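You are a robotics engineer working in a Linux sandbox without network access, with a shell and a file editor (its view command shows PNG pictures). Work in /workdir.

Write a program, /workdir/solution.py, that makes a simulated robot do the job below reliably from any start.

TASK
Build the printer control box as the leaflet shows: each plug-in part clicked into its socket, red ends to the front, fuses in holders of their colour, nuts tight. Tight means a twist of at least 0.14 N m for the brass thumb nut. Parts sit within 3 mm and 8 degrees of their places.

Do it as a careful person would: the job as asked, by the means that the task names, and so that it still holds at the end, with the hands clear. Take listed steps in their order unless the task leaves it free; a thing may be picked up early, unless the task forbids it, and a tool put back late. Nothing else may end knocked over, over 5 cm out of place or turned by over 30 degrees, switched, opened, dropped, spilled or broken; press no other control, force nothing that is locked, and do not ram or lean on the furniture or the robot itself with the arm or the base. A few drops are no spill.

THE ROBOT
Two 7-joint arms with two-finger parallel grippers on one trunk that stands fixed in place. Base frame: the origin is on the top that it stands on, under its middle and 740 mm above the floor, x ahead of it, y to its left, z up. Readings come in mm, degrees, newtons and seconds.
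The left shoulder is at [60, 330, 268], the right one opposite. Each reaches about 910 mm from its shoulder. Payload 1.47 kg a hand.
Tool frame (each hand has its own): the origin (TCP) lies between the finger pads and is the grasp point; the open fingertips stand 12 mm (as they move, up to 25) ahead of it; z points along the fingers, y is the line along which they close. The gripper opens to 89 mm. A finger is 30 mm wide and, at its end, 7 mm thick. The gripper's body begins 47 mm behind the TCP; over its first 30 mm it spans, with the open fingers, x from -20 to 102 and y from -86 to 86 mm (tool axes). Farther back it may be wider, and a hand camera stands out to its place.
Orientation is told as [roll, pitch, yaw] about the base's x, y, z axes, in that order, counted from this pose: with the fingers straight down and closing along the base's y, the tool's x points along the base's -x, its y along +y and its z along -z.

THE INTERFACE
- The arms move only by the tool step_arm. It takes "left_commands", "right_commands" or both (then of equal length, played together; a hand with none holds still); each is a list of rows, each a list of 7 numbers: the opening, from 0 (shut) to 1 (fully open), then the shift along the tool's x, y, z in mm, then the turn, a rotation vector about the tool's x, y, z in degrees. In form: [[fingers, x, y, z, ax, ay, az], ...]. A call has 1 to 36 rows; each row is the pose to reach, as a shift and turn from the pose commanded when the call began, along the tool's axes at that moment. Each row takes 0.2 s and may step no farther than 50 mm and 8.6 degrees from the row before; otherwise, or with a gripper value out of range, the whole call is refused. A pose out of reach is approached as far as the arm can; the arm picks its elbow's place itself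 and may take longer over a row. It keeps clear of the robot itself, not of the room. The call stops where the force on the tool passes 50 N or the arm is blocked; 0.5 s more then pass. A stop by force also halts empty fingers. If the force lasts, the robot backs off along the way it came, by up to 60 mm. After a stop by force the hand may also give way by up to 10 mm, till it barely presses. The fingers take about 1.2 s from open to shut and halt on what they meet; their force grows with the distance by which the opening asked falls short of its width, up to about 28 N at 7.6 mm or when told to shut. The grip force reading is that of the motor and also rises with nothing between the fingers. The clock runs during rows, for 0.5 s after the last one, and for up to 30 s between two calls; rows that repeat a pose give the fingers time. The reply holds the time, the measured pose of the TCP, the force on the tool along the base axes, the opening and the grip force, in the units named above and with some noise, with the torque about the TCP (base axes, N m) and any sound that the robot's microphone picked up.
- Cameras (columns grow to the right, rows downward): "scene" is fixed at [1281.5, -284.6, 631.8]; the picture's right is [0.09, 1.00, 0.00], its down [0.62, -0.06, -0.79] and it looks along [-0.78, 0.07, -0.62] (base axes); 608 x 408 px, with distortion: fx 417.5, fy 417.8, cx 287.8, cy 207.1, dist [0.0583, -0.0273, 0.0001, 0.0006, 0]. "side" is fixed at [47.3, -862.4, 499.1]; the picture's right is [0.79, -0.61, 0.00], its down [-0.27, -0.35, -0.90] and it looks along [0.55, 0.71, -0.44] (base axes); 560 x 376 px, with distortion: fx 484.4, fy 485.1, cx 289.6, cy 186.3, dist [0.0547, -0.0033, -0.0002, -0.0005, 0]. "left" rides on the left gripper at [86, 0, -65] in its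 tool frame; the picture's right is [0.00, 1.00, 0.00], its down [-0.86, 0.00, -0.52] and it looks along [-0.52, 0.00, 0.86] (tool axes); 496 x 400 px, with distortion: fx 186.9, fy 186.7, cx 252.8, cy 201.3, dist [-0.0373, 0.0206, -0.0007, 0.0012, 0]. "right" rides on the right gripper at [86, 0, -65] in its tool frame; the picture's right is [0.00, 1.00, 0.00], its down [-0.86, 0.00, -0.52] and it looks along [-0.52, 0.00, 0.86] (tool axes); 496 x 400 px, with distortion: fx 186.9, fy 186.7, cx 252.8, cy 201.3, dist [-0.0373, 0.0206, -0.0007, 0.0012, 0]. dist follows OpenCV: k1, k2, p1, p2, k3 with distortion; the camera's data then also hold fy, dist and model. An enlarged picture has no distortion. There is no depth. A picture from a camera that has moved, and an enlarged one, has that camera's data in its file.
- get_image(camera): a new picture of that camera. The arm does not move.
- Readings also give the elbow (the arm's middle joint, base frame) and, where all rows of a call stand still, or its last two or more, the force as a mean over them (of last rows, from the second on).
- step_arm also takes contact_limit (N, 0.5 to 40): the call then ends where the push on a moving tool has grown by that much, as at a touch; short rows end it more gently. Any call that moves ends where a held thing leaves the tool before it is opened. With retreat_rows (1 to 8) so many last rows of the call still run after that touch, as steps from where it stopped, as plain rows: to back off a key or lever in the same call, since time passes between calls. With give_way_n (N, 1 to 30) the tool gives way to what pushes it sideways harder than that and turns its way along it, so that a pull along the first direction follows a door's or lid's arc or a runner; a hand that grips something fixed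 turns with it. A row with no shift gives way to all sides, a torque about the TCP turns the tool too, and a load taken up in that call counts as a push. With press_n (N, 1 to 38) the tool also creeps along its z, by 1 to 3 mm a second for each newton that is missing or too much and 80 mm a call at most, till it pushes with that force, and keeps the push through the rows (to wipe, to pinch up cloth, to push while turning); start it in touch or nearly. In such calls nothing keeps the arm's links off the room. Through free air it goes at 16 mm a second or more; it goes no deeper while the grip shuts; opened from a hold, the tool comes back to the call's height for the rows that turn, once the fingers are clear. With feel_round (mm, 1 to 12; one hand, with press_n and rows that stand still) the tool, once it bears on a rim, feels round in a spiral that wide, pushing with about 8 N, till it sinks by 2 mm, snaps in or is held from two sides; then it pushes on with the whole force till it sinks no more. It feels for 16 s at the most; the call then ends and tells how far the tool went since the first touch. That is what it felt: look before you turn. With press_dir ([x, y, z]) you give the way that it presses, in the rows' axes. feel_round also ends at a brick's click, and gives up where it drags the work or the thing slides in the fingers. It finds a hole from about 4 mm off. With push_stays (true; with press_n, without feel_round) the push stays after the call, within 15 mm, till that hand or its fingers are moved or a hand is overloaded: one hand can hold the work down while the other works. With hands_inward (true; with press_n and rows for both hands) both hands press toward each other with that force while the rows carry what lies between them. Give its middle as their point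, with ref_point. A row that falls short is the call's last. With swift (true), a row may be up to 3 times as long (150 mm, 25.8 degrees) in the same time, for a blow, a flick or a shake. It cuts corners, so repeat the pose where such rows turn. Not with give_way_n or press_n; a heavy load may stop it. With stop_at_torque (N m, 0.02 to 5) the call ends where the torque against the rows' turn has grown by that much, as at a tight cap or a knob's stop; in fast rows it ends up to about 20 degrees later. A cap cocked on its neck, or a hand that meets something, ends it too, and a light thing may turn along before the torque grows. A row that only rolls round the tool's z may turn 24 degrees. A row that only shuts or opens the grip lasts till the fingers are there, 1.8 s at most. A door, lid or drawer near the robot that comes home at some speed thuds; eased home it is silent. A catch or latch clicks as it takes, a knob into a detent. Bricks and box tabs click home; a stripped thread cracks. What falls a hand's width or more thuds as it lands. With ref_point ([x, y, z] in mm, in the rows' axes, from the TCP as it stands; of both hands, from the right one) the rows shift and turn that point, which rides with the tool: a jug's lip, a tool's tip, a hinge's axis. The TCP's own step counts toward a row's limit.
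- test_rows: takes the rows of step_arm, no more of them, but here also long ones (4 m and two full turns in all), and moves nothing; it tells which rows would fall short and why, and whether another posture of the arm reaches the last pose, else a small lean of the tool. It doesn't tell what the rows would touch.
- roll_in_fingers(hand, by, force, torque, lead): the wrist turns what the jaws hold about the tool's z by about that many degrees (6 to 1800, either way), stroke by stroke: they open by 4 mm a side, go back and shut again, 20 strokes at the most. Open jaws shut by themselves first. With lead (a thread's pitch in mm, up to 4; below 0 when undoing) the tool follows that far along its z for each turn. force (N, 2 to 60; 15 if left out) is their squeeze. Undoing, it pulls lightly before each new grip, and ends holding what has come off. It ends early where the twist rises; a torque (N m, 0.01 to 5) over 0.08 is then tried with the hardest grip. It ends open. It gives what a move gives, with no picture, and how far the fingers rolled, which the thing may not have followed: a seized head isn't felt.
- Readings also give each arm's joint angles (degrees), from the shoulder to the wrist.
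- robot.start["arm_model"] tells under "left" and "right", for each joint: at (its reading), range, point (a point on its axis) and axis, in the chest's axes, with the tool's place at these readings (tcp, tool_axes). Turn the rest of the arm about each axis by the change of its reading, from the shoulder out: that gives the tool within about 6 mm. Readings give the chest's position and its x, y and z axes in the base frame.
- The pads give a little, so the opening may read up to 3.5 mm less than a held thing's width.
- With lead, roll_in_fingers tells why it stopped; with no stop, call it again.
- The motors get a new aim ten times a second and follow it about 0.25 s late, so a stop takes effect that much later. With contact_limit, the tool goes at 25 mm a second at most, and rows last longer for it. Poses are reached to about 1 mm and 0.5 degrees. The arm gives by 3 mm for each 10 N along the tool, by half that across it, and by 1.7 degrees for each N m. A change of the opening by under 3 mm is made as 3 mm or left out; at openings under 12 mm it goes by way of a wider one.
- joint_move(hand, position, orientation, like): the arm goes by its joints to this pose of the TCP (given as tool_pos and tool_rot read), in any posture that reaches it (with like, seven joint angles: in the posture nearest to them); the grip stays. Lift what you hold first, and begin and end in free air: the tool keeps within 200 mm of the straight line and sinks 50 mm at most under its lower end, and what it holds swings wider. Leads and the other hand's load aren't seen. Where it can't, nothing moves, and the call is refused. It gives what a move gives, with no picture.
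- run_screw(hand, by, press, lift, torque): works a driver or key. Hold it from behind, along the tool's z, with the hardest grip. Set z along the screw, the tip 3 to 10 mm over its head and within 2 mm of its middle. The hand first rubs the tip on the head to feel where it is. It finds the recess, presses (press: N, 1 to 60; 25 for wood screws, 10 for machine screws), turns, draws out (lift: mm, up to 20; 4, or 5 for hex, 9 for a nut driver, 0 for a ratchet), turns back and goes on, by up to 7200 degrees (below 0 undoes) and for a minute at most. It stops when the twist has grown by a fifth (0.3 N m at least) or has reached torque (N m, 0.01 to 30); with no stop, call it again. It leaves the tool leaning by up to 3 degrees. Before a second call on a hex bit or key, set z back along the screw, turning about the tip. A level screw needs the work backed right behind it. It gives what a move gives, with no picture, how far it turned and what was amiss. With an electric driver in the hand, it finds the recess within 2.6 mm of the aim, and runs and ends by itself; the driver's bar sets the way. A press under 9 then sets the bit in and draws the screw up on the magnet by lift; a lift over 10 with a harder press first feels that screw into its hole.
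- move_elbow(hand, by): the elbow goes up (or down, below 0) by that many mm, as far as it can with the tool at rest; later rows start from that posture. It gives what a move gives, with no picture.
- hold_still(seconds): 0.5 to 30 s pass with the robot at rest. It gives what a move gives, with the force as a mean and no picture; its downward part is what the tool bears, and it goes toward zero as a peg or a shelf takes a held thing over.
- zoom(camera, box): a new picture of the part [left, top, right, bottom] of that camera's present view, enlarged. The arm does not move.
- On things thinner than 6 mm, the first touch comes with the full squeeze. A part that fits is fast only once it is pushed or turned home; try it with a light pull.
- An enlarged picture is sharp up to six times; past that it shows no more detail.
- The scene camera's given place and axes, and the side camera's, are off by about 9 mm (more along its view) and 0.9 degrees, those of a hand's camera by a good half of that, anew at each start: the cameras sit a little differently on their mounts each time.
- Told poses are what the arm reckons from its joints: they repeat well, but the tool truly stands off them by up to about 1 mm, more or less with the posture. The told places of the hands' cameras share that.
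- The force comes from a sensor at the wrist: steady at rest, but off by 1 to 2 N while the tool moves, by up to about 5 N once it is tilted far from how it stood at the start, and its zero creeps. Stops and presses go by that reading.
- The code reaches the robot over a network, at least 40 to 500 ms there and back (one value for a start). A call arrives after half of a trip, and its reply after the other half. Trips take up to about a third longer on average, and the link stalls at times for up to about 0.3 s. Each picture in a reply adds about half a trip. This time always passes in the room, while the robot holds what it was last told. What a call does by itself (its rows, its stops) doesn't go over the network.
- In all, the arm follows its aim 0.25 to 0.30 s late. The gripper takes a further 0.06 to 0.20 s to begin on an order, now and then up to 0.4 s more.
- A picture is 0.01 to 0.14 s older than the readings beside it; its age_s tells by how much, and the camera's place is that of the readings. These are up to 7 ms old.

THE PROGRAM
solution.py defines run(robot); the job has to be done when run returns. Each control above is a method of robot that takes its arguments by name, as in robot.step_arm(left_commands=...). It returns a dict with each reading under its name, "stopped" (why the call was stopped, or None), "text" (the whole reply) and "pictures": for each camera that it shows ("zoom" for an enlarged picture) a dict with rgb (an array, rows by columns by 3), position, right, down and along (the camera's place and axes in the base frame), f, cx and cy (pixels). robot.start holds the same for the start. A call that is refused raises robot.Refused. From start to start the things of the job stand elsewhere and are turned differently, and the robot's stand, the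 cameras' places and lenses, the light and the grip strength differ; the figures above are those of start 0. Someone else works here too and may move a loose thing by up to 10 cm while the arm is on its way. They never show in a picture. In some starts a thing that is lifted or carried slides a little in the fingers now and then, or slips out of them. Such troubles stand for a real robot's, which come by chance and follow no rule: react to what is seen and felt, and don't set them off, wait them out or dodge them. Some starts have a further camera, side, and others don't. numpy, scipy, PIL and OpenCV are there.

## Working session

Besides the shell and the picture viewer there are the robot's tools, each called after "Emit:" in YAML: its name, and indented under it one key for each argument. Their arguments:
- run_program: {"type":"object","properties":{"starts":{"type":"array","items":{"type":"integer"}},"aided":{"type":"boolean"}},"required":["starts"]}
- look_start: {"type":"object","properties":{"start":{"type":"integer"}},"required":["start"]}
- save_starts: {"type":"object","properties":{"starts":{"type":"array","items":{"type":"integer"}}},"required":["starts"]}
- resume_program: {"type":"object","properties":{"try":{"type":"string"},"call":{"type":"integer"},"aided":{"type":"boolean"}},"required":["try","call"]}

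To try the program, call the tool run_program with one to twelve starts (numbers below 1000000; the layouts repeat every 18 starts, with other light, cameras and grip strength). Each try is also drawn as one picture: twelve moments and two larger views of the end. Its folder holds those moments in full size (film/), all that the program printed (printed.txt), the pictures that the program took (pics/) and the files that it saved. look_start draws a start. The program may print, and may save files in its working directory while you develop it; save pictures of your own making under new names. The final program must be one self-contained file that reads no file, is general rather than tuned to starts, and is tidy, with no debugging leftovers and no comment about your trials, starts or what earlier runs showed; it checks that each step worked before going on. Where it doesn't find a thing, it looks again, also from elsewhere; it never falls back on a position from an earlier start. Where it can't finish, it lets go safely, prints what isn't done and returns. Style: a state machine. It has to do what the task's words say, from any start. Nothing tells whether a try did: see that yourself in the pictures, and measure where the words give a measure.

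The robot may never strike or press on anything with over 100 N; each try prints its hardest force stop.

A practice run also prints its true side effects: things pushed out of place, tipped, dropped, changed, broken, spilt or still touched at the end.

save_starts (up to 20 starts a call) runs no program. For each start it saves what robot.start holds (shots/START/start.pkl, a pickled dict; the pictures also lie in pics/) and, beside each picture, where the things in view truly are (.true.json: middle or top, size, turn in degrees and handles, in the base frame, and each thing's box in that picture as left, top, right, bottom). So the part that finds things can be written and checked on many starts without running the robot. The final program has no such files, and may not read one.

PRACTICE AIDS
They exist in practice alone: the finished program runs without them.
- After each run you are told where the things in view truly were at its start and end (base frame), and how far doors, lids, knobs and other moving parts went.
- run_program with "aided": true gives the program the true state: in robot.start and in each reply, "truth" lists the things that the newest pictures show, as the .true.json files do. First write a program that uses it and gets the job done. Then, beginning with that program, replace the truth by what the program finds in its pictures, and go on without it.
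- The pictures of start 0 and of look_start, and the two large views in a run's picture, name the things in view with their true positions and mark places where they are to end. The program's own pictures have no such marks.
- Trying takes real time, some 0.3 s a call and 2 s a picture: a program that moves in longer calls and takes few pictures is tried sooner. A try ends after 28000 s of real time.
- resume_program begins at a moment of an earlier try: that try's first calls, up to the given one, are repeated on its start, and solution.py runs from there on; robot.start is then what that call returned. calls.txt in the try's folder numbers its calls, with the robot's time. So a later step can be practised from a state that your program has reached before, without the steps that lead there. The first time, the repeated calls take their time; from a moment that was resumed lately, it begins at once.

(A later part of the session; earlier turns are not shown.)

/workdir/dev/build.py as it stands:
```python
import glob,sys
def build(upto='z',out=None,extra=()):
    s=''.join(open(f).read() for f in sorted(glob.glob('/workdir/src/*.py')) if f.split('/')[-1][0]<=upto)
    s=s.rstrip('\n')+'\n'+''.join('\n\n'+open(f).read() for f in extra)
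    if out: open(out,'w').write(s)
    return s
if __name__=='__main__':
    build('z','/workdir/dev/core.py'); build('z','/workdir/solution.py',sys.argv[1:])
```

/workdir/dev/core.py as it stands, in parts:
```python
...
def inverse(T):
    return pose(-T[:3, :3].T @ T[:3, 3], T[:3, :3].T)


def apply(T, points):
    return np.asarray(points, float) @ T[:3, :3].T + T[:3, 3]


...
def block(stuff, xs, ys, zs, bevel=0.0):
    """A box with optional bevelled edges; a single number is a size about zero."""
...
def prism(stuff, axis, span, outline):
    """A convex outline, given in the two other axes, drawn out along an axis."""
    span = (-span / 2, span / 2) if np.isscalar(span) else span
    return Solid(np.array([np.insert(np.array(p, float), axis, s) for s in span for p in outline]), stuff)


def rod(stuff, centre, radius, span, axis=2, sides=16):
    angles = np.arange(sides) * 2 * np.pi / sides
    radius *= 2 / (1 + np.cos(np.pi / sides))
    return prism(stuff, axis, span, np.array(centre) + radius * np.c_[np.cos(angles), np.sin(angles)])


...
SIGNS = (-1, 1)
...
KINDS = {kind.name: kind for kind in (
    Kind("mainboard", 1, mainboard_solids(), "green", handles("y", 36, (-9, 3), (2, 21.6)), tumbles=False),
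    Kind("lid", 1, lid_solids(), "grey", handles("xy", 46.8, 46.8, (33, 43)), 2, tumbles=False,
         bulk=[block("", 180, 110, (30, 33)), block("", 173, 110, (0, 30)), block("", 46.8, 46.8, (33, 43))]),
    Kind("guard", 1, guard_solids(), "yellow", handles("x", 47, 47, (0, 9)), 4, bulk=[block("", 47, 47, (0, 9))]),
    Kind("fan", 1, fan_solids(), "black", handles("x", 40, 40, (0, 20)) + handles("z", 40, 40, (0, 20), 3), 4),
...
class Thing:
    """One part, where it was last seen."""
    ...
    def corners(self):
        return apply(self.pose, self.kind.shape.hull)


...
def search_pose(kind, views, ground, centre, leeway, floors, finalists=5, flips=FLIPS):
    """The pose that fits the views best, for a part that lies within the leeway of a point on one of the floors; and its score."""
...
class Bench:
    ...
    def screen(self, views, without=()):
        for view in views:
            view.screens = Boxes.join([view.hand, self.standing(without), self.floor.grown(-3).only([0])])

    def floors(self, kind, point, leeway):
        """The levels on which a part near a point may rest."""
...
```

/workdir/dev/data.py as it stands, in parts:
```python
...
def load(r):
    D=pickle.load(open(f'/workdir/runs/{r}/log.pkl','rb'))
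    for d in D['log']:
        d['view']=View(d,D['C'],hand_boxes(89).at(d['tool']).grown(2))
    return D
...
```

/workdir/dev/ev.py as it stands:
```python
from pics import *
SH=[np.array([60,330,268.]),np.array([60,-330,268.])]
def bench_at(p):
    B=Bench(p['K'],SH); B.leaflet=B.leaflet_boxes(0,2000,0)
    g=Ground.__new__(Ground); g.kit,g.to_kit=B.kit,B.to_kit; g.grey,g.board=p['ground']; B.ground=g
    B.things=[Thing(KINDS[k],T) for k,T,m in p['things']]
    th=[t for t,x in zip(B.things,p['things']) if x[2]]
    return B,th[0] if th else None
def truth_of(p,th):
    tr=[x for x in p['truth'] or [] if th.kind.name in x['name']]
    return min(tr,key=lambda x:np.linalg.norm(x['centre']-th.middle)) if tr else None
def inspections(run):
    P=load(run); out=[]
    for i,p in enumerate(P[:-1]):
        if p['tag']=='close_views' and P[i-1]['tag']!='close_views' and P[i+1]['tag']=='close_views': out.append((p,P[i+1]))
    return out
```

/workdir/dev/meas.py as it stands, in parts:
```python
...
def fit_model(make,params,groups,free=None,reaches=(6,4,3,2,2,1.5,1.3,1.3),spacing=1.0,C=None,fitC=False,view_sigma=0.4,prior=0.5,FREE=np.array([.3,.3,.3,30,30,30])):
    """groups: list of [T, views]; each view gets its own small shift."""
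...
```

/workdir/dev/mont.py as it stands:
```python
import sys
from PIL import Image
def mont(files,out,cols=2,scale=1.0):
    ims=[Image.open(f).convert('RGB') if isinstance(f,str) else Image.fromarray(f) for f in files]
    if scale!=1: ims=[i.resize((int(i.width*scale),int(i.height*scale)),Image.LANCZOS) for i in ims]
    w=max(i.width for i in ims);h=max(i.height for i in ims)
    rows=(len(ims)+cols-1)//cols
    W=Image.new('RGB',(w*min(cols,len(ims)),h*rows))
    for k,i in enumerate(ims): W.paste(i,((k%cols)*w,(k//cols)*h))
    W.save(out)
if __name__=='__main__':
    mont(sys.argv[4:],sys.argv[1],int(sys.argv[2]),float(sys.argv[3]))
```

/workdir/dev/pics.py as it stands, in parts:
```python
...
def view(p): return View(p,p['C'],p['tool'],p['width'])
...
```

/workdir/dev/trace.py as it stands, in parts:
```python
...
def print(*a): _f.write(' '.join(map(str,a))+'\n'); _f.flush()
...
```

View /tmp/o.png

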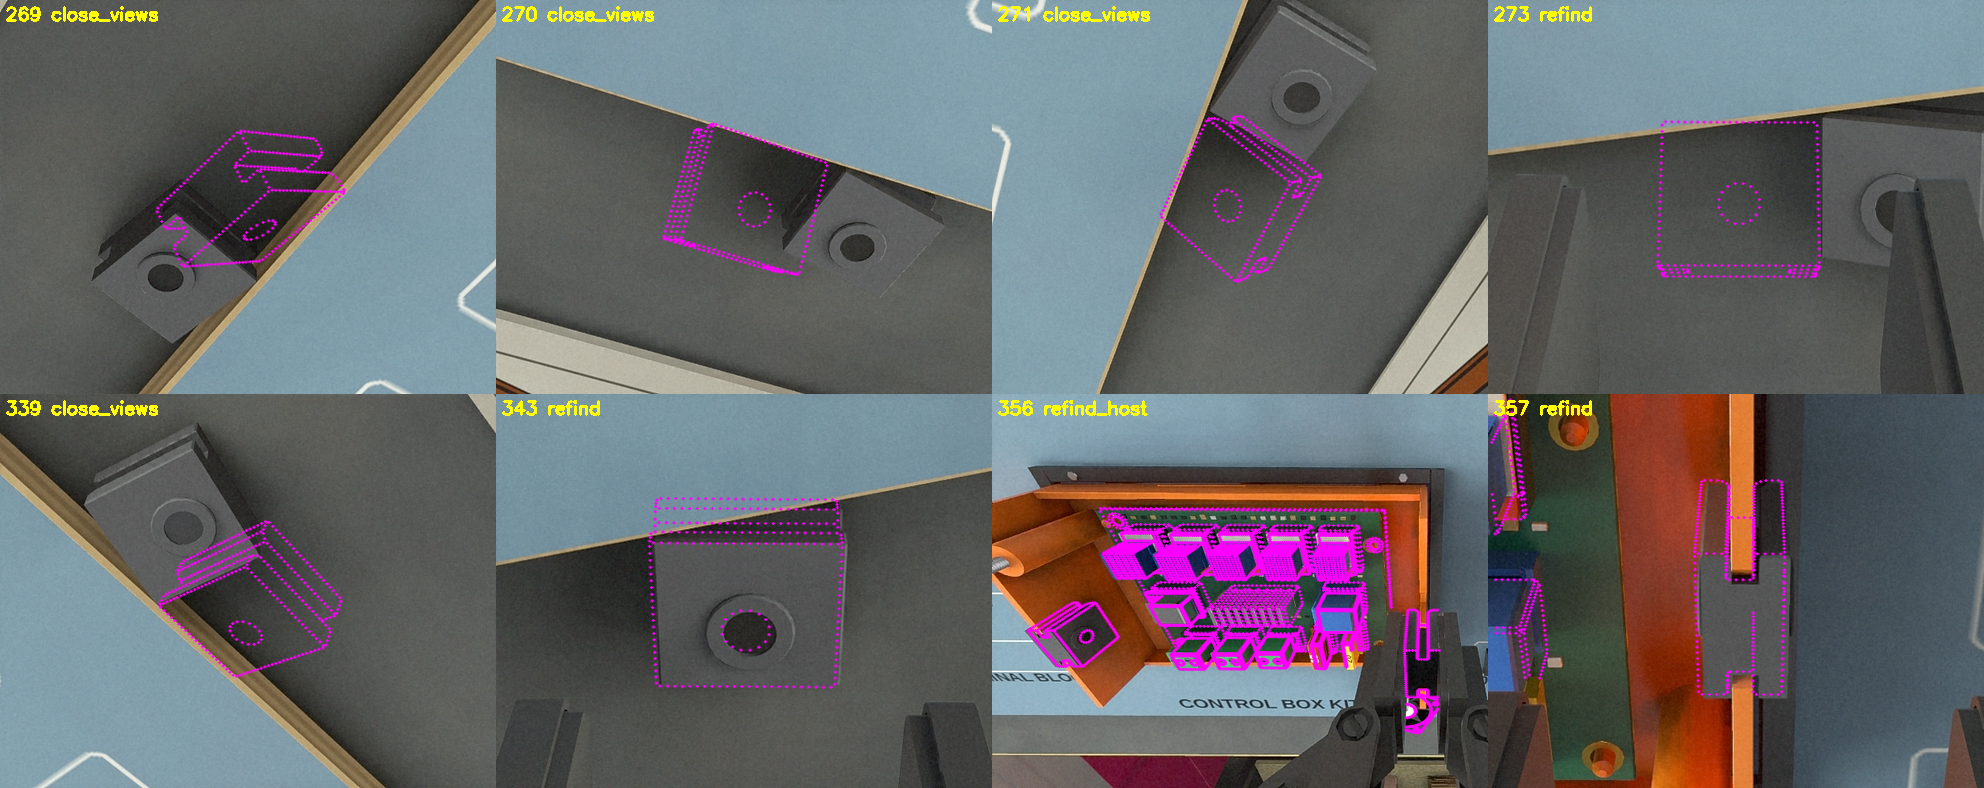

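```bash
cd /workdir && cat src/f_colour.py src/h_search.py
```

```text
# ----------------------------------------------------------------------------
# Colours
# ----------------------------------------------------------------------------
HUES = {"blue": (220, 22, 0.52), "green": (135, 30, 0.3), "red": (0, 14, 0.5), "yellow": (48, 12, 0.45), "brass": (42, 16, 0.35),
        "purple": (282, 28, 0.28), "orange": (20, 12, 0.45)}


def ramp(value, low, high):
    return np.clip((value - low) / (high - low), 0, 1)


def hue_saturation(rgb):
    return cv2.cvtColor((np.asarray(rgb, np.float32) + 6) / 261, cv2.COLOR_RGB2HSV)


def tint(hsv, hue, spread, saturation):
    """How surely each pixel has about this hue and at least this saturation."""
    off = np.abs((hsv[..., 0] - hue + 180) % 360 - 180)
    return ramp(off, spread + 5, spread - 5) * ramp(hsv[..., 1], saturation - 0.08, saturation + 0.08)


def chroma(rgb):
    return np.log((rgb[..., ::2] + 6) / (rgb[..., 1:2] + 6))


class Ground:
    """The kit board on the table: where it lies, and the colours that the hand's camera gives both."""

    def __init__(self, kit, views):
        self.kit, self.to_kit = kit, inverse(kit)
        boards, tables = [], []
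        for view in views:
            pixels = grid(np.arange(4, view.size[0], 9), np.arange(4, view.size[1], 9))[..., :2].reshape(-1, 2)
            points = view.on_level(pixels, kit[2, 3])
            rgb, inset = view.rgb[pixels[:, 1].astype(int), pixels[:, 0].astype(int)] + 1.0, self.inset(points)
            seen = view.sees(points) & (view.rays(pixels)[:, 2] < -0.3)
            board, table = rgb[seen & (inset > 5)], rgb[seen & (inset < -15) & (inset > -70)]
            if min(len(board), len(table)) > 150:
                tables.append(np.median(table, 0))
                blueness = (board / tables[-1])[:, 2] / (board / tables[-1])[:, 0]
                boards += list(board[(blueness > 1.2) & (blueness < 2)] / tables[-1])
        if not boards:
            raise Setback("the kit board is not in view")
        self.grey = np.median([table / table[1] for table in tables], 0).astype(np.float32)
        self.board = np.median(boards, 0).astype(np.float32)

    def inset(self, points):
        """How far inside the kit board's rim each point lies."""
        local = apply(self.to_kit, points)[..., :2]
        return np.minimum(local - BOARD[0], BOARD[1] - local).min(-1)

    def level(self, points):
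        return self.kit[2, 3] - BOARD_THICKNESS * (self.inset(points) < 0)

    def read(self, view, pixels):
        """For some pixels: their colours, and how much they have the hue of the board and of the table."""
        rgb = sample(view.smooth, pixels) / self.grey
        hsv = hue_saturation(rgb)
        over_board = self.inset(view.on_level(pixels, self.kit[2, 3])) > 0
        blue = chroma(90 * self.board)
        board = ramp(np.linalg.norm(chroma(rgb) - blue, axis=-1) / np.linalg.norm(blue), 0.9, 0.55) * over_board
        return rgb[..., 1] + 1, hsv, board, ramp(hsv[..., 1], 0.32, 0.16) * ~over_board

    def table_tone(self, view, pixels=None):
        """How bright the table is, or would be, among the pixels or in the whole view."""
        whole = pixels is None
        pixels = grid(np.arange(4, view.size[0], 9), np.arange(4, view.size[1], 9))[..., :2] if whole else pixels
        bright, _, board, table = self.read(view, pixels)
        plain = (np.maximum(board, table) > 0.8) & view.shows(pixels) & (self.inset(view.on_level(pixels, self.kit[2, 3])) > (-40 if whole else -200))
        if plain.mean() < 0.03:
            return 80.0 if whole else self.table_tone(view)
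        return np.percentile((bright / np.where(board > 0.8, self.board[1], 1))[plain], 60)

    def roughness(self, view, points):
        """For a grid of points, how surely the view shows an edge on the otherwise plain table."""
        pixels = view.project(points)
        scale = view.f / np.linalg.norm(points.mean((0, 1)) - view.eye)
        tone = cv2.GaussianBlur(view.tones.mean(2), (0, 0), 0.5 * scale)
        slope = cv2.GaussianBlur(np.hypot(*np.gradient(tone)) * scale, (0, 0), scale)
        return ramp(sample(slope, pixels), 1.0, 2.5) * (self.inset(view.on_level(pixels, self.kit[2, 3])) < -7)

    def evidence(self, view, points, stuffs):
        """For a grid of points and each stuff: from 1, the view shows that stuff there, to -1, it does not."""
        pixels = view.project(points)
        bright, hsv, board, table = self.read(view, pixels)
        bright = bright / self.table_tone(view, pixels[::3, ::3])
        board, table = board * ramp(bright, 0.55, 0.95), table * ramp(bright, 0.5, 0.85) * ramp(bright, 1.45, 1.2)
        dull = ramp(hsv[..., 1] * np.minimum(hsv[..., 2] * 3, 1), 0.5, 0.3)
        likes = {"black": dull * ramp(bright, 1.5, 1.0) * (1 - board), "metal": 0.55 + 0.25 * dull, "hole": 0.5,
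                 "white": dull * (0.6 + 0.4 * ramp(bright, 0.8, 1.5)),
                 "grey": ramp(hsv[..., 1], 0.32, 0.16) * (1 - board) * (0.5 + 0.5 * ramp(bright, 0.7, 1.3))}
        likes = [likes[stuff] if stuff in likes else tint(hsv, *HUES[stuff]) for stuff in stuffs]
        return np.array([like * (2 - np.maximum(1.25 * board, table)) - 1 for like in likes], np.float32)


# ----------------------------------------------------------------------------
# Finding how a part lies: a search over its poses by colours and edges
# ----------------------------------------------------------------------------
SLANTS = 8  # edge directions that are told apart
FLIPS = [turn(axis, 180) for axis in (EX, EY, EZ)]  # turns that leave a part looking much the same


def sphere(count):
    z, angle = 1 - (2 * np.arange(count) + 1) / count, np.arange(count) * 2.39996
    return np.c_[np.sqrt(1 - z**2) * np.cos(angle), np.sqrt(1 - z**2) * np.sin(angle), z]


class Aspects:
    """A few face points and edge points of a shape, for each side that it can be seen from."""

    def __init__(self, shape, count):
        self.sides = sphere(220)
        faces, edges, weights = [], [], []
        for side in self.sides:
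            chosen, areas = shape.seen_faces(shape.middle + 300 * side)
            faces.append(chosen[evenly(areas, count)])
            chosen = shape.seen_edges(shape.middle + 300 * side)
            lengths = np.linalg.norm(np.cross(shape.edge_ways[chosen], side), axis=1) * shape.spacing
            edges.append(chosen[evenly(lengths, count)])
            weights.append(areas.sum())
        self.face_points, self.face_stuffs = shape.face_points[faces] - shape.middle, shape.face_stuffs[faces]
        self.edge_points, self.edge_ways = shape.edge_points[edges] - shape.middle, shape.edge_ways[edges]
        self.area = np.mean(weights)
        self.weights = np.array(weights) / self.area


def edge_evidence(flat, scale):
    """For each edge direction, how surely a picture has such an edge at each pixel."""
    gx, gy = (cv2.Sobel(flat, cv2.CV_32F, *order, scale=scale / 8) for order in ((1, 0), (0, 1)))
    xx, yy, xy = (cv2.GaussianBlur(np.einsum("ijk,ijk->ij", a, b), (0, 0), 1.0) for a, b in ((gx, gx), (gy, gy), (gx, gy)))
    power = np.hypot(xx - yy, 2 * xy) + 1e-6
    strength = np.maximum(np.sqrt(power) - 0.7 * cv2.blur(np.minimum(np.sqrt(power), 4), (11, 11)) - 0.3, 0)
    strength /= strength + 2.5
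    angles = 2 * np.pi * np.arange(SLANTS, dtype=np.float32) / SLANTS
    return [strength * ramp(((yy - xx) * np.cos(a) - 2 * xy * np.sin(a)) / power, 0.35, 0.85) for a in angles]


class Clues:
    """What one view says about a part near a point, laid out on the level of that point."""

    def __init__(self, view, ground, kind, centre, leeway):
        shape = kind.shape
        self.view, self.kind, self.centre = view, kind, centre
        self.cell = min(shape.radius / 20, 2.0)
        self.half = int((1.7 * shape.radius + leeway + 8) / self.cell)
        fine = (np.arange(4 * self.half + 2) - 2 * self.half - 0.5) * self.cell / 2
        coarse = np.arange(-self.half, self.half + 1) * self.cell
        points = grid(coarse, coarse) + centre
        rays = (points[::3, ::3] - view.eye).reshape(-1, 3)
        sight = centre - view.eye
        seen = view.sees(view.eye + rays * ((sight @ sight) / (rays @ sight))[:, None]).reshape(points[::3, ::3].shape[:2])
        seen = cv2.erode(cv2.resize(seen.astype(np.float32), points.shape[:2], interpolation=cv2.INTER_NEAREST), np.ones((3, 3)))
        pitch = self.cell / 2 * view.f / (sight @ view.camera[:3, 2])
        tones = view.tones if pitch < 1.5 else cv2.GaussianBlur(view.tones, (0, 0), 0.4 * pitch)
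        edges = edge_evidence(sample(tones, view.project(grid(fine, fine) + centre)), 1 / min(pitch, np.sqrt(pitch)))
        edges = [cv2.resize(e, points.shape[:2], interpolation=cv2.INTER_AREA) for e in edges]
        self.colours = ground.evidence(view, points, shape.stuffs) * seen
        self.maps = []
        for blur in (1.8, 1.1, 0.6):
            spread = cv2.getStructuringElement(cv2.MORPH_ELLIPSE, (3, 3))
            layers = [*self.colours, *((cv2.dilate(e, spread, iterations=int(blur + 0.3)) - 0.3) * seen for e in edges)]
            self.maps.append(np.array([cv2.GaussianBlur(layer, (0, 0), blur) for layer in layers]).ravel())

    def lay(self, offsets):
        """Where points, given from the centre, come to lie in the maps."""
        eye = self.view.eye - self.centre
        return (eye[:2] + (offsets[..., :2] - eye[:2]) * (eye[2] / (eye[2] - offsets[..., 2:]))) / self.cell

    def index(self, layers, places):
        side = 2 * self.half + 1
        cells = np.clip(np.rint(places).astype(np.int32) + self.half, 0, side - 1)
        return ((layers * side + cells[..., 1]) * side + cells[..., 0]).astype(np.int32)

    def rate(self, axes, offsets, shifts, stage):
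        """A quick score for each pose (axes, and the middle's offset) with each further shift."""
        aspects = self.kind.aspects
        side = np.argmax((self.view.eye - self.centre) @ axes @ aspects.sides.T, axis=1)
        back = axes.transpose(0, 2, 1)
        faces = self.index(aspects.face_stuffs[side], self.lay(aspects.face_points[side] @ back + offsets[:, None]))
        points = aspects.edge_points[side] @ back + offsets[:, None]
        places = self.lay(points)
        ways = self.lay(points + aspects.edge_ways[side] @ back) - places
        slants = np.rint(np.arctan2(ways[..., 1], ways[..., 0]) * SLANTS / np.pi).astype(int) % SLANTS
        edges = self.index(len(self.colours) + slants, places)
        steps = (np.rint(self.lay(shifts)) @ (1, 2 * self.half + 1)).astype(np.int32)
        colour, edge = (self.maps[stage].take(at[:, :, None] + steps, mode="clip").mean(1) for at in (faces, edges))
        return colour * aspects.weights[side, None] + 1.5 * edge

    def colour_score(self, T):
        """How well the colours fit on the part, less how much its mark spills past its outline."""
        shape = self.kind.shape
        chosen, areas = shape.seen_faces(apply(inverse(T), self.view.eye))
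        at = self.index(shape.face_stuffs[chosen], self.lay(apply(T, shape.face_points[chosen]) - self.centre))
        outline = self.lay(apply(T, shape.hull) - self.centre)
        ways = np.array([turn(EZ, angle)[:2, 0] for angle in range(0, 360, 15)])
        middle = outline.mean(0)
        ring = middle + ways * (((outline - middle) @ ways.T).max(0)[:, None] + 3)
        spill = np.maximum(self.colours.ravel()[self.index(shape.stuffs.index(self.kind.mark), ring)], 0).mean()
        return self.colours.ravel()[at] @ areas / ((areas.sum() + self.kind.aspects.area) / 2) - spill


def lattice(*axes):
    return np.array(list(itertools.product(*axes)), float)


def distinct(kind, axes, offsets, scores, count, apart):
    """The best poses, leaving out those that resemble a better one."""
    scores, kept = scores.copy(), []
    while len(kept) < count and scores.max() > -np.inf:
        best = np.argmax(scores)
        kept.append(best)
        likeness = np.einsum("nij,sij->ns", axes, axes[best] @ kind.symmetries).max(1)
        scores[(likeness > 1 + 2 * np.cos(np.radians(apart))) & (np.linalg.norm(offsets - offsets[best], axis=1) < kind.shape.radius / 4)] = -np.inf
    return kept


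def search_pose(kind, views, ground, centre, leeway, floors, finalists=5, flips=FLIPS):
    """The pose that fits the views best, for a part that lies within the leeway of a point on one of the floors; and its score."""
    shape = kind.shape
    clues = [Clues(view, ground, kind, centre, leeway) for view in views]
    cell = clues[0].cell
    step = min(20.0, 800 / shape.radius)
    axes = np.array([turn(EZ, yaw) @ rest for rest in kind.rests for yaw in np.arange(0, 360, step)])
    axes = axes[distinct(kind, axes, np.zeros((len(axes), 3)), np.zeros(len(axes)), len(axes), step / 3)]
    heights = -((shape.hull - shape.middle) @ axes[:, 2].T).min(0)
    offsets = np.outer(heights + min(floors) - centre[2], EZ)
    span = np.arange(-round(leeway / cell / 4), round(leeway / cell / 4) + 1) * cell * 4
    shifts = lattice(span, span, np.array(floors) - min(floors))
    shifts = shifts[np.hypot(shifts[:, 0], shifts[:, 1]) < leeway + 3 * cell]
    around = lattice(*[(0, -1, 1)] * 3)
    for stage, (count, shift) in enumerate(((24, 2.0), (12, 1.0), (finalists, 0))):
        scores = sum(clue.rate(axes, offsets, shifts, stage) for clue in clues)
        offsets = offsets + shifts[scores.argmax(1)]
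        kept = distinct(kind, axes, offsets, scores.max(1), count, 1.2 * step)
        axes, offsets = axes[kept], offsets[kept]
        if shift:
            turns = Rotation.from_rotvec(around * step / (2 + 2 * stage), degrees=True).as_matrix()
            axes, offsets = (turns @ axes[:, None]).reshape(-1, 3, 3), np.repeat(offsets, len(turns), axis=0)
            shifts = around * shift * cell

    def refine(T):
        T, edges = fit_edges(shape, T, views, (9, 6) * (not kind.tumbles) + REACHES)
        in_sight = sum(view.sees(apply(T, shape.hull)).mean() for view in views) / min(len(views), 2)
        return T, (edges + 0.5 * np.mean([clue.colour_score(T) for clue in clues])) * min(in_sight / 0.7, 1)

    best = best_fit(refine(pose(centre + offset - R @ shape.middle, R)) for R, offset in zip(axes, offsets))
    return best_fit([best] + [refine(kind.turned(best[0], flip)) for flip in flips])
```

```bash
cd /workdir && sed -n 60,148p src/c_shapes.py; sed -n 1,74p src/e_vision.py | grep -v '^$' | sed -n 4,70p; sed -n 6,40p dev/meas.py | cut -c1-220
```

```text
    """What a thing looks like: its solids, and points along the edges that can show."""

    def __init__(self, solids, spacing=1.5):
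        self.solids = solids
        self.faces = [face_planes(solid.corners) for solid in solids]
        self.planes = np.vstack(self.faces).astype(np.float32)
        self.first_plane = np.cumsum([0] + [len(f) for f in self.faces[:-1]])
        corners = np.vstack([solid.corners for solid in solids])
        self.hull = corners[ConvexHull(corners).vertices]
        self.low, self.high = corners.min(0), corners.max(0)
        self.middle = (self.low + self.high) / 2
        self.radius = np.linalg.norm(self.hull - self.middle, axis=1).max()
        self.stuffs, self.spacing = sorted({solid.stuff for solid in solids}), spacing
        self._sample_edges(spacing)
        self._sample_faces(self.radius / 14)

    def inside(self, points):
        """For each point and each solid, whether the point lies in it."""
        depth = points.astype(np.float32) @ self.planes[:, :3].T + self.planes[:, 3]
        return np.maximum.reduceat(depth, self.first_plane, axis=1) < 0

    def _sample_edges(self, spacing):
        rows = []
        for index, (solid, planes) in enumerate(zip(self.solids, self.faces)):
            on = np.abs(solid.corners @ planes[:, :3].T + planes[:, 3]) < 1e-4
            for f, g in zip(*np.nonzero(np.triu(on.T.astype(int) @ on, 1) == 2)):
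                a, b = solid.corners[on[:, f] & on[:, g]]
                length = np.linalg.norm(b - a)
                count = int(length / spacing + 0.7)
                rows += [[*(a + (b - a) * (k + 0.5) / count), *((b - a) / length), *planes[f, :3], *planes[g, :3], index]
                         for k in range(count)]
        rows = np.array(rows)
        points, first, second = rows[:, :3], rows[:, 6:9], rows[:, 9:12]
        stuffs = np.array([solid.stuff for solid in self.solids])
        alike = stuffs[rows[:, 12].astype(int), None] == stuffs
        bend = np.sum(first * second, 1, keepdims=True)
        over = [self.inside(points + 0.06 * n - 0.12 * (m - bend * n)) for n, m in ((first, second), (second, first))]
        past = [self.inside(points - 0.02 * n + 0.12 * (m - bend * n)) for n, m in ((first, second), (second, first))]
        covered = self.inside(points + 0.06 * (first + second)).any(1)
        flush = ~covered & ((past[0] & alike).any(1) | (past[1] & alike).any(1))
        keep = ~flush & ~(over[0].any(1) & over[1].any(1))
        self.edge_points, self.edge_ways = points[keep], rows[keep, 3:6]
        self.edge_normals = np.stack([first[keep], second[keep]])
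        self.edge_soft = bend[keep, 0] > 0.9
        self.edge_solid = rows[keep, 12].astype(int)

    def _sample_faces(self, spacing):
        points, normals, stuffs = [], [], []
        for solid in self.solids:
            hull = ConvexHull(solid.corners)
            a, b, c = solid.corners[hull.simplices].transpose(1, 0, 2)
            areas = np.linalg.norm(np.cross(b - a, c - a), axis=1) / 2
            chosen = evenly(areas, round(areas.sum() / spacing**2))
            u, v = (np.arange(len(chosen))[:, None] * step % 1 for step in (0.7549, 0.5698))
            points.append(a[chosen] + np.sqrt(u) * ((b - a)[chosen] + v * (c - b)[chosen]))
            normals.append(hull.equations[chosen, :3])
            stuffs += [self.stuffs.index(solid.stuff)] * len(chosen)
        points, normals = np.vstack(points), np.vstack(normals)
        bare = ~self.inside(points + 0.02 * normals).any(1)
        self.face_points, self.face_normals, self.face_stuffs = points[bare], normals[bare], np.array(stuffs)[bare]
        self.face_area = spacing**2

    def hides(self, points, eye, grow=-0.03):
        """Whether the shape lies between each point and the eye (all in the shape's frame)."""
        start = points.astype(np.float32) @ self.planes[:, :3].T + (self.planes[:, 3] - np.float32(grow))
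        end = self.planes[:, :3] @ eye.astype(np.float32) + (self.planes[:, 3] - np.float32(grow))
        with np.errstate(divide="ignore", invalid="ignore"):
            crossing = start / (start - end)
        entering = start >= end
        enter = np.maximum.reduceat(np.where(entering, crossing, 0), self.first_plane, axis=1)
        leave = np.minimum.reduceat(np.where(entering, 1, crossing), self.first_plane, axis=1)
        return (np.maximum(enter, 0) < np.minimum(leave, 1)).any(1)

    def seen_faces(self, eye):
        """The face points that an eye sees, and the area that each stands for."""
        sight = eye - self.face_points
        facing = np.sum(self.face_normals * sight, 1) / np.linalg.norm(sight, axis=1)
        chosen = np.nonzero(facing > 0)[0]
        chosen = chosen[~self.hides(self.face_points[chosen], eye, -0.01)]
        return chosen, facing[chosen] * self.face_area

    def seen_edges(self, eye):
        sight = eye - self.edge_points
        sight /= np.linalg.norm(sight, axis=1, keepdims=True)
        facing = np.sum(self.edge_normals * sight, 2) > 0
        chosen = np.nonzero(np.where(self.edge_soft, facing[0] != facing[1], facing.any(0)))[0]
        return chosen[~self.hides(self.edge_points[chosen], eye)]


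def told_pose(picture):
    axes = np.array([picture["right"], picture["down"], picture["along"]]).T
    return pose(picture["position"], Rotation.from_matrix(axes).as_matrix())
class View:
    """An undistorted picture with its camera's pose."""
    def __init__(self, picture, correction=None, tool=None, opening=0.0):
        self.rgb = np.ascontiguousarray(picture["rgb"], dtype=np.uint8)
        if np.any(picture.get("dist", 0)):
            lens, plain = (np.array([[picture["f"], 0, picture["cx"]], [0, picture[name], picture["cy"]], [0, 0, 1]]) for name in ("fy", "f"))
            self.rgb = cv2.undistort(self.rgb, lens, np.array(picture["dist"], float), None, plain)
        self.told, self.tool = told_pose(picture), tool
        self.camera = self.told if correction is None else self.told @ correction
        self.f, self.centre = float(picture["f"]), np.array([picture["cx"], picture["cy"]], float)
        self.size = np.array(self.rgb.shape[1::-1])
        self.hand = None if tool is None else hand_boxes(opening).at(tool)
        self.screens = self.hand  # boxes that may stand in front of what is looked at
    @property
    def eye(self):
        return self.camera[:3, 3]
    @cached_property
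    def smooth(self):
        return cv2.GaussianBlur(self.rgb.astype(np.float32), (0, 0), 0.8)
    @cached_property
    def tones(self):
        """The picture, smoothed, with the contrast of dark parts raised."""
        return cv2.GaussianBlur(48.4 * (self.rgb.astype(np.float32) / 16 + 0.3) ** 0.6, (0, 0), 0.7)
    def project(self, points):
        local = (np.asarray(points) - self.eye) @ self.camera[:3, :3]
        return self.centre + self.f * local[..., :2] / np.maximum(local[..., 2:], 1.0)
    def rays(self, pixels):
        flat = (np.asarray(pixels, float) - self.centre) / self.f
        return flat @ self.camera[:3, :2].T + self.camera[:3, 2]
    def on_level(self, pixels, z):
        rays = self.rays(pixels)
        return self.eye + rays * ((z - self.eye[2]) / rays[..., 2:])
    def shows(self, pixels, border=0):
        return np.all((pixels >= border) & (pixels <= self.size - 1 - border), axis=-1)
    def sees(self, points, border=3):
        seen = self.shows(self.project(points), border)
        return seen if self.screens is None else seen & ~self.screens.hides(points, self.eye)
def sample(image, pixels):
    pixels = pixels.astype(np.float32)
    return cv2.remap(image, pixels[..., 0], pixels[..., 1], cv2.INTER_LINEAR, borderMode=cv2.BORDER_REPLICATE)
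def visible_edges(shape, T, view):
    chosen = shape.seen_edges(apply(inverse(T), view.eye))
    return chosen[view.sees(apply(T, shape.edge_points[chosen]))]
@dataclass
class Match:
    """For each edge point: how far off the picture's edge lies, and how that changes with the point."""
    points: np.ndarray
    gaps: np.ndarray
    across: np.ndarray
    slopes: np.ndarray
def overlay(shape,T,v,scale=2,crop=False,gamma=1.0,col=(255,0,255),im=None):
    if im is None: im=cv2.resize((255*(v.rgb/255.)**gamma).astype('uint8'),None,fx=scale,fy=scale,interpolation=cv2.INTER_CUBIC)
    c=visible_edges(shape,T,v); P=(v.project(apply(T,shape.edge_points[c]))+.5)*scale-.5
    for p in P: cv2.circle(im,(int(p[0]*16),int(p[1]*16)),14,col,-1,cv2.LINE_AA,4)
    if crop:
        m=(v.project(apply(T,shape.middle))*scale).astype(int); r=int(crop)
        im=np.pad(im,((r,r),(r,r),(0,0)))[max(0,m[1]):m[1]+2*r,max(0,m[0]):m[0]+2*r]
    return im
def fit_model(make,params,groups,free=None,reaches=(6,4,3,2,2,1.5,1.3,1.3),spacing=1.0,C=None,fitC=False,view_sigma=0.4,prior=0.5,FREE=np.array([.3,.3,.3,30,30,30])):
    """groups: list of [T, views]; each view gets its own small shift."""
    params=dict(params); free=list(params) if free is None else free
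    C=np.eye(4) if C is None else C
    views=[v for g in groups for v in g[1]]
    for v in views:
        if not hasattr(v,'off'): v.off=np.zeros(6)
    nP=len(free); nG=len(groups); nV=len(views)
    def setcam(v): v.camera=v.told@getattr(v,'C',C)@nudge(v.off)
    for reach in reaches:
        S=Shape(make(**params),spacing)
        # barycentric
        ij=[]
        for p,w,si in zip(S.edge_points,S.edge_ways,S.edge_solid):
            c=S.solids[si].corners-p; t=c@w; on=np.nonzero(np.linalg.norm(c-t[:,None]*w,axis=1)<1e-3)[0]
            i,j=on[np.argmin(t[on])],on[np.argmax(t[on])]; ij.append((si,i,j,-t[i]/(t[j]-t[i])))
        off=np.cumsum([0]+[len(s.corners) for s in S.solids]); ij=np.array(ij); I=(off[ij[:,0].astype(int)]+ij[:,1]).astype(int); J=(off[ij[:,0].astype(int)]+ij[:,2]).astype(int); t=ij[:,3:]
        D=[]
        for k in free:
            c=np.vstack([s.corners for s in make(**{**params,k:params[k]+.01})]); D.append((c[I]*(1-t)+c[J]*t-S.edge_points)/.01)
        D=np.array(D).reshape(nP,len(S.edge_points),3)
        R=[];G=[];W=[];ms=[];vi=0
        for gi,g in enumerate(groups):
            T=g[0]
            for v in g[1]:
                setcam(v); c=visible_edges(S,T,v); m=match_edges(S,T,v,c,reach); ms.append(m)
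                r=np.zeros((len(c),nP+6*nG+6+6*nV))
```

```bash
cd /workdir && dev/py pics.py 025_start182 1 4 358 359 360 361 346 347r 351r 352r
```

```text
(no output)
```

View /tmp/o.png

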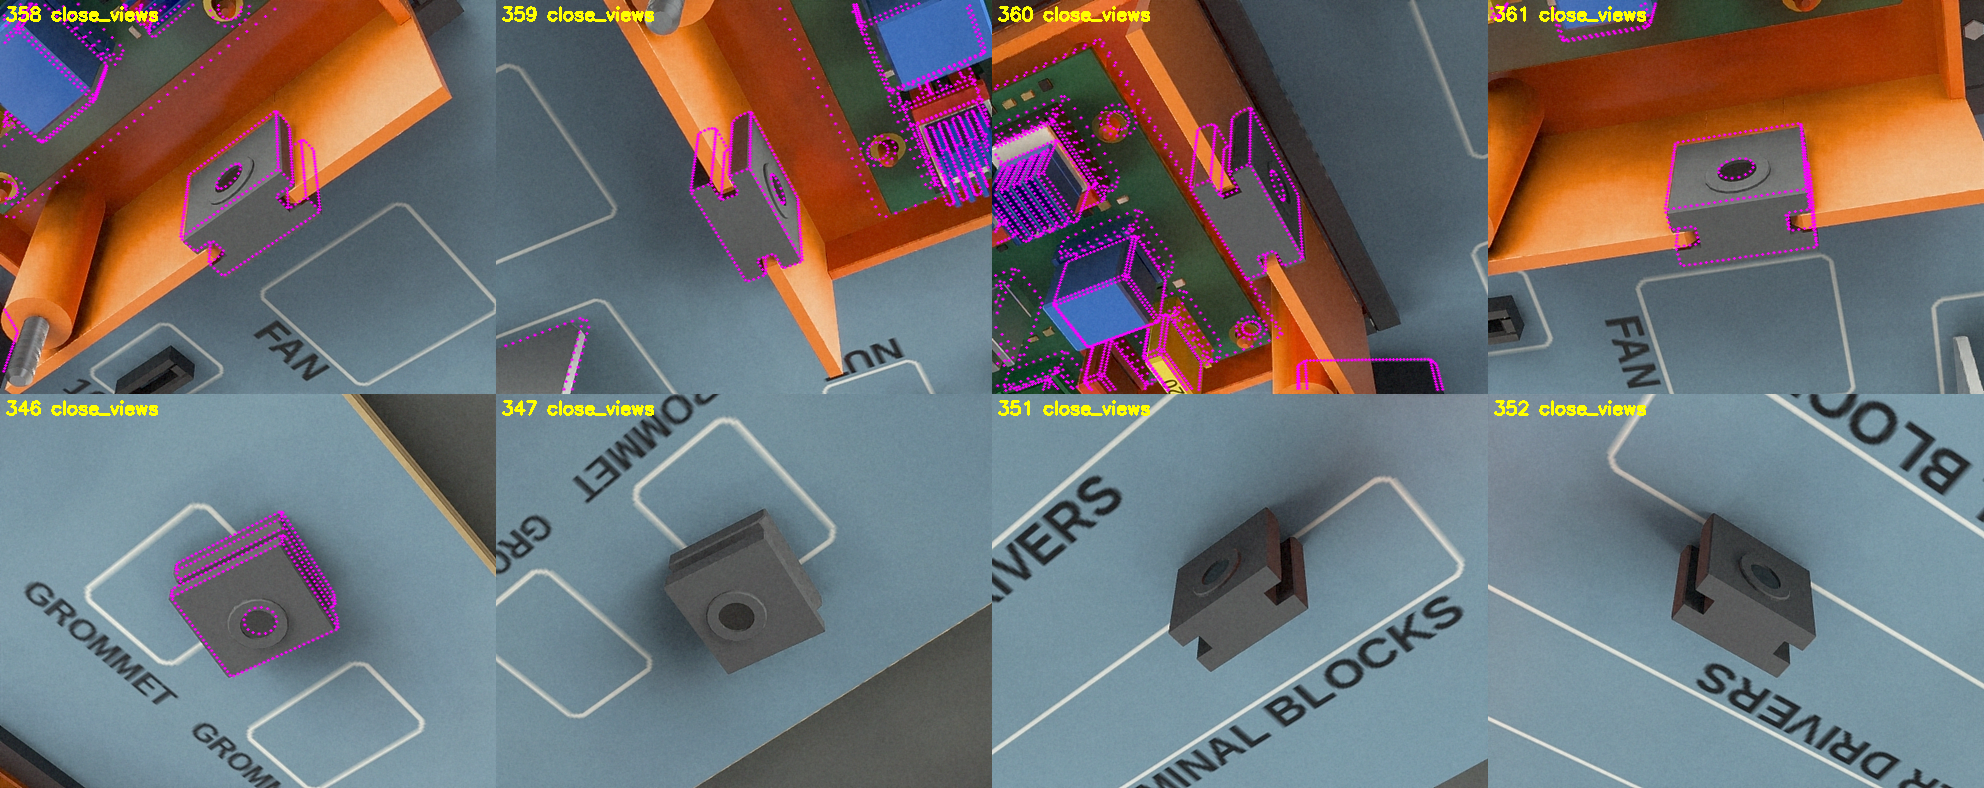

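```bash
cd /workdir && sed -n 40,60p dev/meas.py | cut -c1-200 | tail -8; cat > /tmp/d.py <<'EOF'
from ev import *
P=load('025_start182')
def make(a=1.85,b=6,h=21.7,w=23.6,c=3.2,d=1.4,cw=15.4,cz=4.2,zc=12.6,r=3.1,R=5.6,t=6.5):
    outline=[(a,h),(b,h),(b,0),(c,0),(a,d)]
    return [prism("black",1,w,[(s*x,z) for x,z in outline]) for s in SIGNS]+[block("black",5,cw,(cz,h)),rod("black",(0,zc),R,2*t,axis=0,sides=20),rod("hole",(0,zc),r,2*t+.2,axis=0)]
G=[]
for a in (346,351):
    B,th=bench_at(P[a]); vs=[view(P[a]),view(P[a+1])]; B.screen(vs,[th])
    T,s=search_pose(th.kind,vs,B.ground,th.middle,10,B.floors(th.kind,th.middle,10)); G.append([T,vs])
r=fit_model(make,dict(a=1.85,b=6,h=21.7,w=23.6,cw=15.4,zc=12.6,r=3.1,R=5.6,t=6.5),G,C=P[346]['C'])
print(r[0] if isinstance(r,tuple) else r)
import glob
for f in sorted(glob.glob('benches/*.pkl')):
    D=pickle.load(open(f,'rb')); print(f[8:-4],[(k,apply(inverse(D['K']),Thing(KINDS[k],T).middle).round().tolist()) for k,T in D['things'] if KINDS[k].mark=='black' and (Thing(KINDS[k],T).corners[:,2].min()<D['K'][2,3]-4)],len(D['things']),end='; ')
EOF
dev/py /tmp/d.py
```

```text
        s=robust_step(np.vstack(R),np.concatenate(G),np.concatenate(W),reach,np.diag(st),pull)
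        for k,d in zip(free,s): params[k]+=d
        for gi,g in enumerate(groups): g[0]=g[0]@nudge(s[nP+6*gi:nP+6*gi+6])
        C=C@nudge(s[nP+6*nG:nP+6*nG+6])
        for vi,v in enumerate(views): v.off=v.off+s[nP+6*nG+6+6*vi:][:6]; setcam(v)
    print('score',[round(edge_score([m]),2) for m in ms])
    print(', '.join(f'{k}={params[k]:.2f}' for k in free))
    return params,C,Shape(make(**params),spacing)
score [0.61, 0.53, 0.66, 0.7]
a=1.80, b=6.03, h=21.68, w=23.55, cw=15.34, zc=12.76, r=3.36, R=5.66, t=6.68
{'a': np.float64(1.8039719892254191), 'b': np.float64(6.03248135816931), 'h': np.float64(21.675821959054975), 'w': np.float64(23.548499390101814), 'cw': np.float64(15.342869270158506), 'zc': np.float64(12.761282757073284), 'r': np.float64(3.3578024674213367), 'R': np.float64(5.6602630109261876), 't': np.float64(6.683759754715706)}
0 [] 20; 1 [] 20; 10 [] 20; 11 [('grommet', [29.0, 193.0, 0.0])] 20; 12 [] 20; 13 [] 20; 14 [('grommet', [96.0, 181.0, -6.0])] 20; 15 [] 20; 16 [] 20; 17 [] 20; 2 [('grommet', [384.0, -38.0, -3.0])] 20; 3 [] 20; 4 [] 20; 6 [] 20; 7 [] 20; 8 [] 20; 9 [] 20; 
```

```bash
cd /workdir && cat dev/v3.py dev/data.py | cut -c1-240; ls -d runs/00[89]* | tr '\n' ' '; ls runs/*/pics.pkl | wc -l; df -h /workdir | tail -1
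```

```text
from data import *
from multiprocessing import Pool
def job(r):
    D=load(r); K=D['K']; t0=time.process_time()
    B=Bench(K,[Kinematics(D['start'],s).shoulder for s in ('left','right')]); B.log=[]
    vs=[d['view'] for d in D['log'] if isinstance(d['tag'],tuple)]
    B.ground=Ground(K,vs); B.discover(vs)
    s=f"{r} cpu {time.process_time()-t0:.0f} n={len(B.things)} \n  "
    truth=[t for t in D['log'][10].get('truth') or []]+[t for d in D['log'] if isinstance(d['tag'],tuple) for t in d.get('truth') or []]
    for k in KINDS.values():
        s+=k.name[:2]+' '
        for t in sorted(B.log,key=lambda t:-t.score):
            if t.kind is not k or (t.score<0.35 and t not in B.things): continue
            tr=[np.linalg.norm((t.middle-x['centre'])[:2]) for x in truth if k.name in x['name']]
            s+=('' if t in B.things else '-')+f"{t.score*100:.0f}"+('!' if tr and (min(tr)>5)==(t in B.things) else '')+' '
    P=apply(K,grid(np.arange(-490,490,2.),np.arange(300,-230,-2.),0.)); P[...,2]=B.ground.level(P)+8
    seen=np.array([v.shows(v.project(P)) for v in vs])[...,None]
    im=(np.sum(seen*[sample(v.rgb,v.project(P)) for v in vs],0)/np.maximum(seen.sum(0),1)).astype('uint8')
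    for t in B.things:
        c=(apply(inverse(K),t.corners)[:,:2]-(-490,300))*(.5,-.5); cv2.polylines(im,[cv2.convexHull(c.astype('int32'))],True,(255,0,255))
    x,y,yaw=B.dbg[0]; e=((np.array([[x,y]])+np.outer([-210,210],turn(EZ,yaw)[:2,0]))-(-490,300))*(.5,-.5); cv2.polylines(im,[e.astype('int32')],False,(255,0,0))
    pickle.dump(dict(K=K,things=[(t.kind.name,t.pose) for t in B.things],leaflet=B.dbg[0],start={k:v for k,v in D['start'].items() if k!='pictures'},side=D['side']),open(f'/workdir/dev/benches/{int(r.split("start")[1])%18}.pkl','wb'))
    return s,im
if __name__=='__main__':
    with Pool(2) as p: R=p.map(job,sys.argv[1:] or RUNS)
    for s,_ in R: print(s.replace('\n  ',' '))
    mont([r[1] for r in R],'/tmp/a.png',4,0.75)
from meas import *
import time
RUNS=[f'011_start{n}' for n in (0,3,4,8,10,11,12,13,16,17)]+[f'010_start{n}' for n in (109,110,114,115,117,122,123)]
def load(r):
    D=pickle.load(open(f'/workdir/runs/{r}/log.pkl','rb'))
    for d in D['log']:
        d['view']=View(d,D['C'],hand_boxes(89).at(d['tool']).grown(2))
    return D
def kind_of(name): return [k for n,k in KINDS.items() if n in name][0]
def closeups(D):
    G={}
    walls=Boxes.around(box_walls()).at(D['K'])
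    for d in D['log']:
        d['view'].screens=Boxes.join([d['view'].screens,walls])
        if 'thing' in d: G.setdefault(id(d['thing']),(d['thing'],[]))[1].append(d['view'])
    return list(G.values())
def ground_of(D): return Ground(D['K'],[d['view'] for d in D['log'] if isinstance(d['tag'],tuple)])
def strain(j):
    b=np.maximum(np.maximum(EASY_ANGLES[0]-j,j-EASY_ANGLES[1]),0); return np.sum((b/(15,15,25,14,50,60,35))**2,-1)+(np.maximum(b[...,6]-27,0)/5)**2
runs/008_start108 runs/008_start110 runs/009_start109 runs/009_start110 runs/009_start111 runs/009_start112 runs/009_start113 runs/009_start114 runs/009_start115 runs/009_start116 runs/009_start117 runs/009_start120 runs/009_start121 runs/009_start125 30
/dev/vda        252G  8.6G   73G  11% /
```

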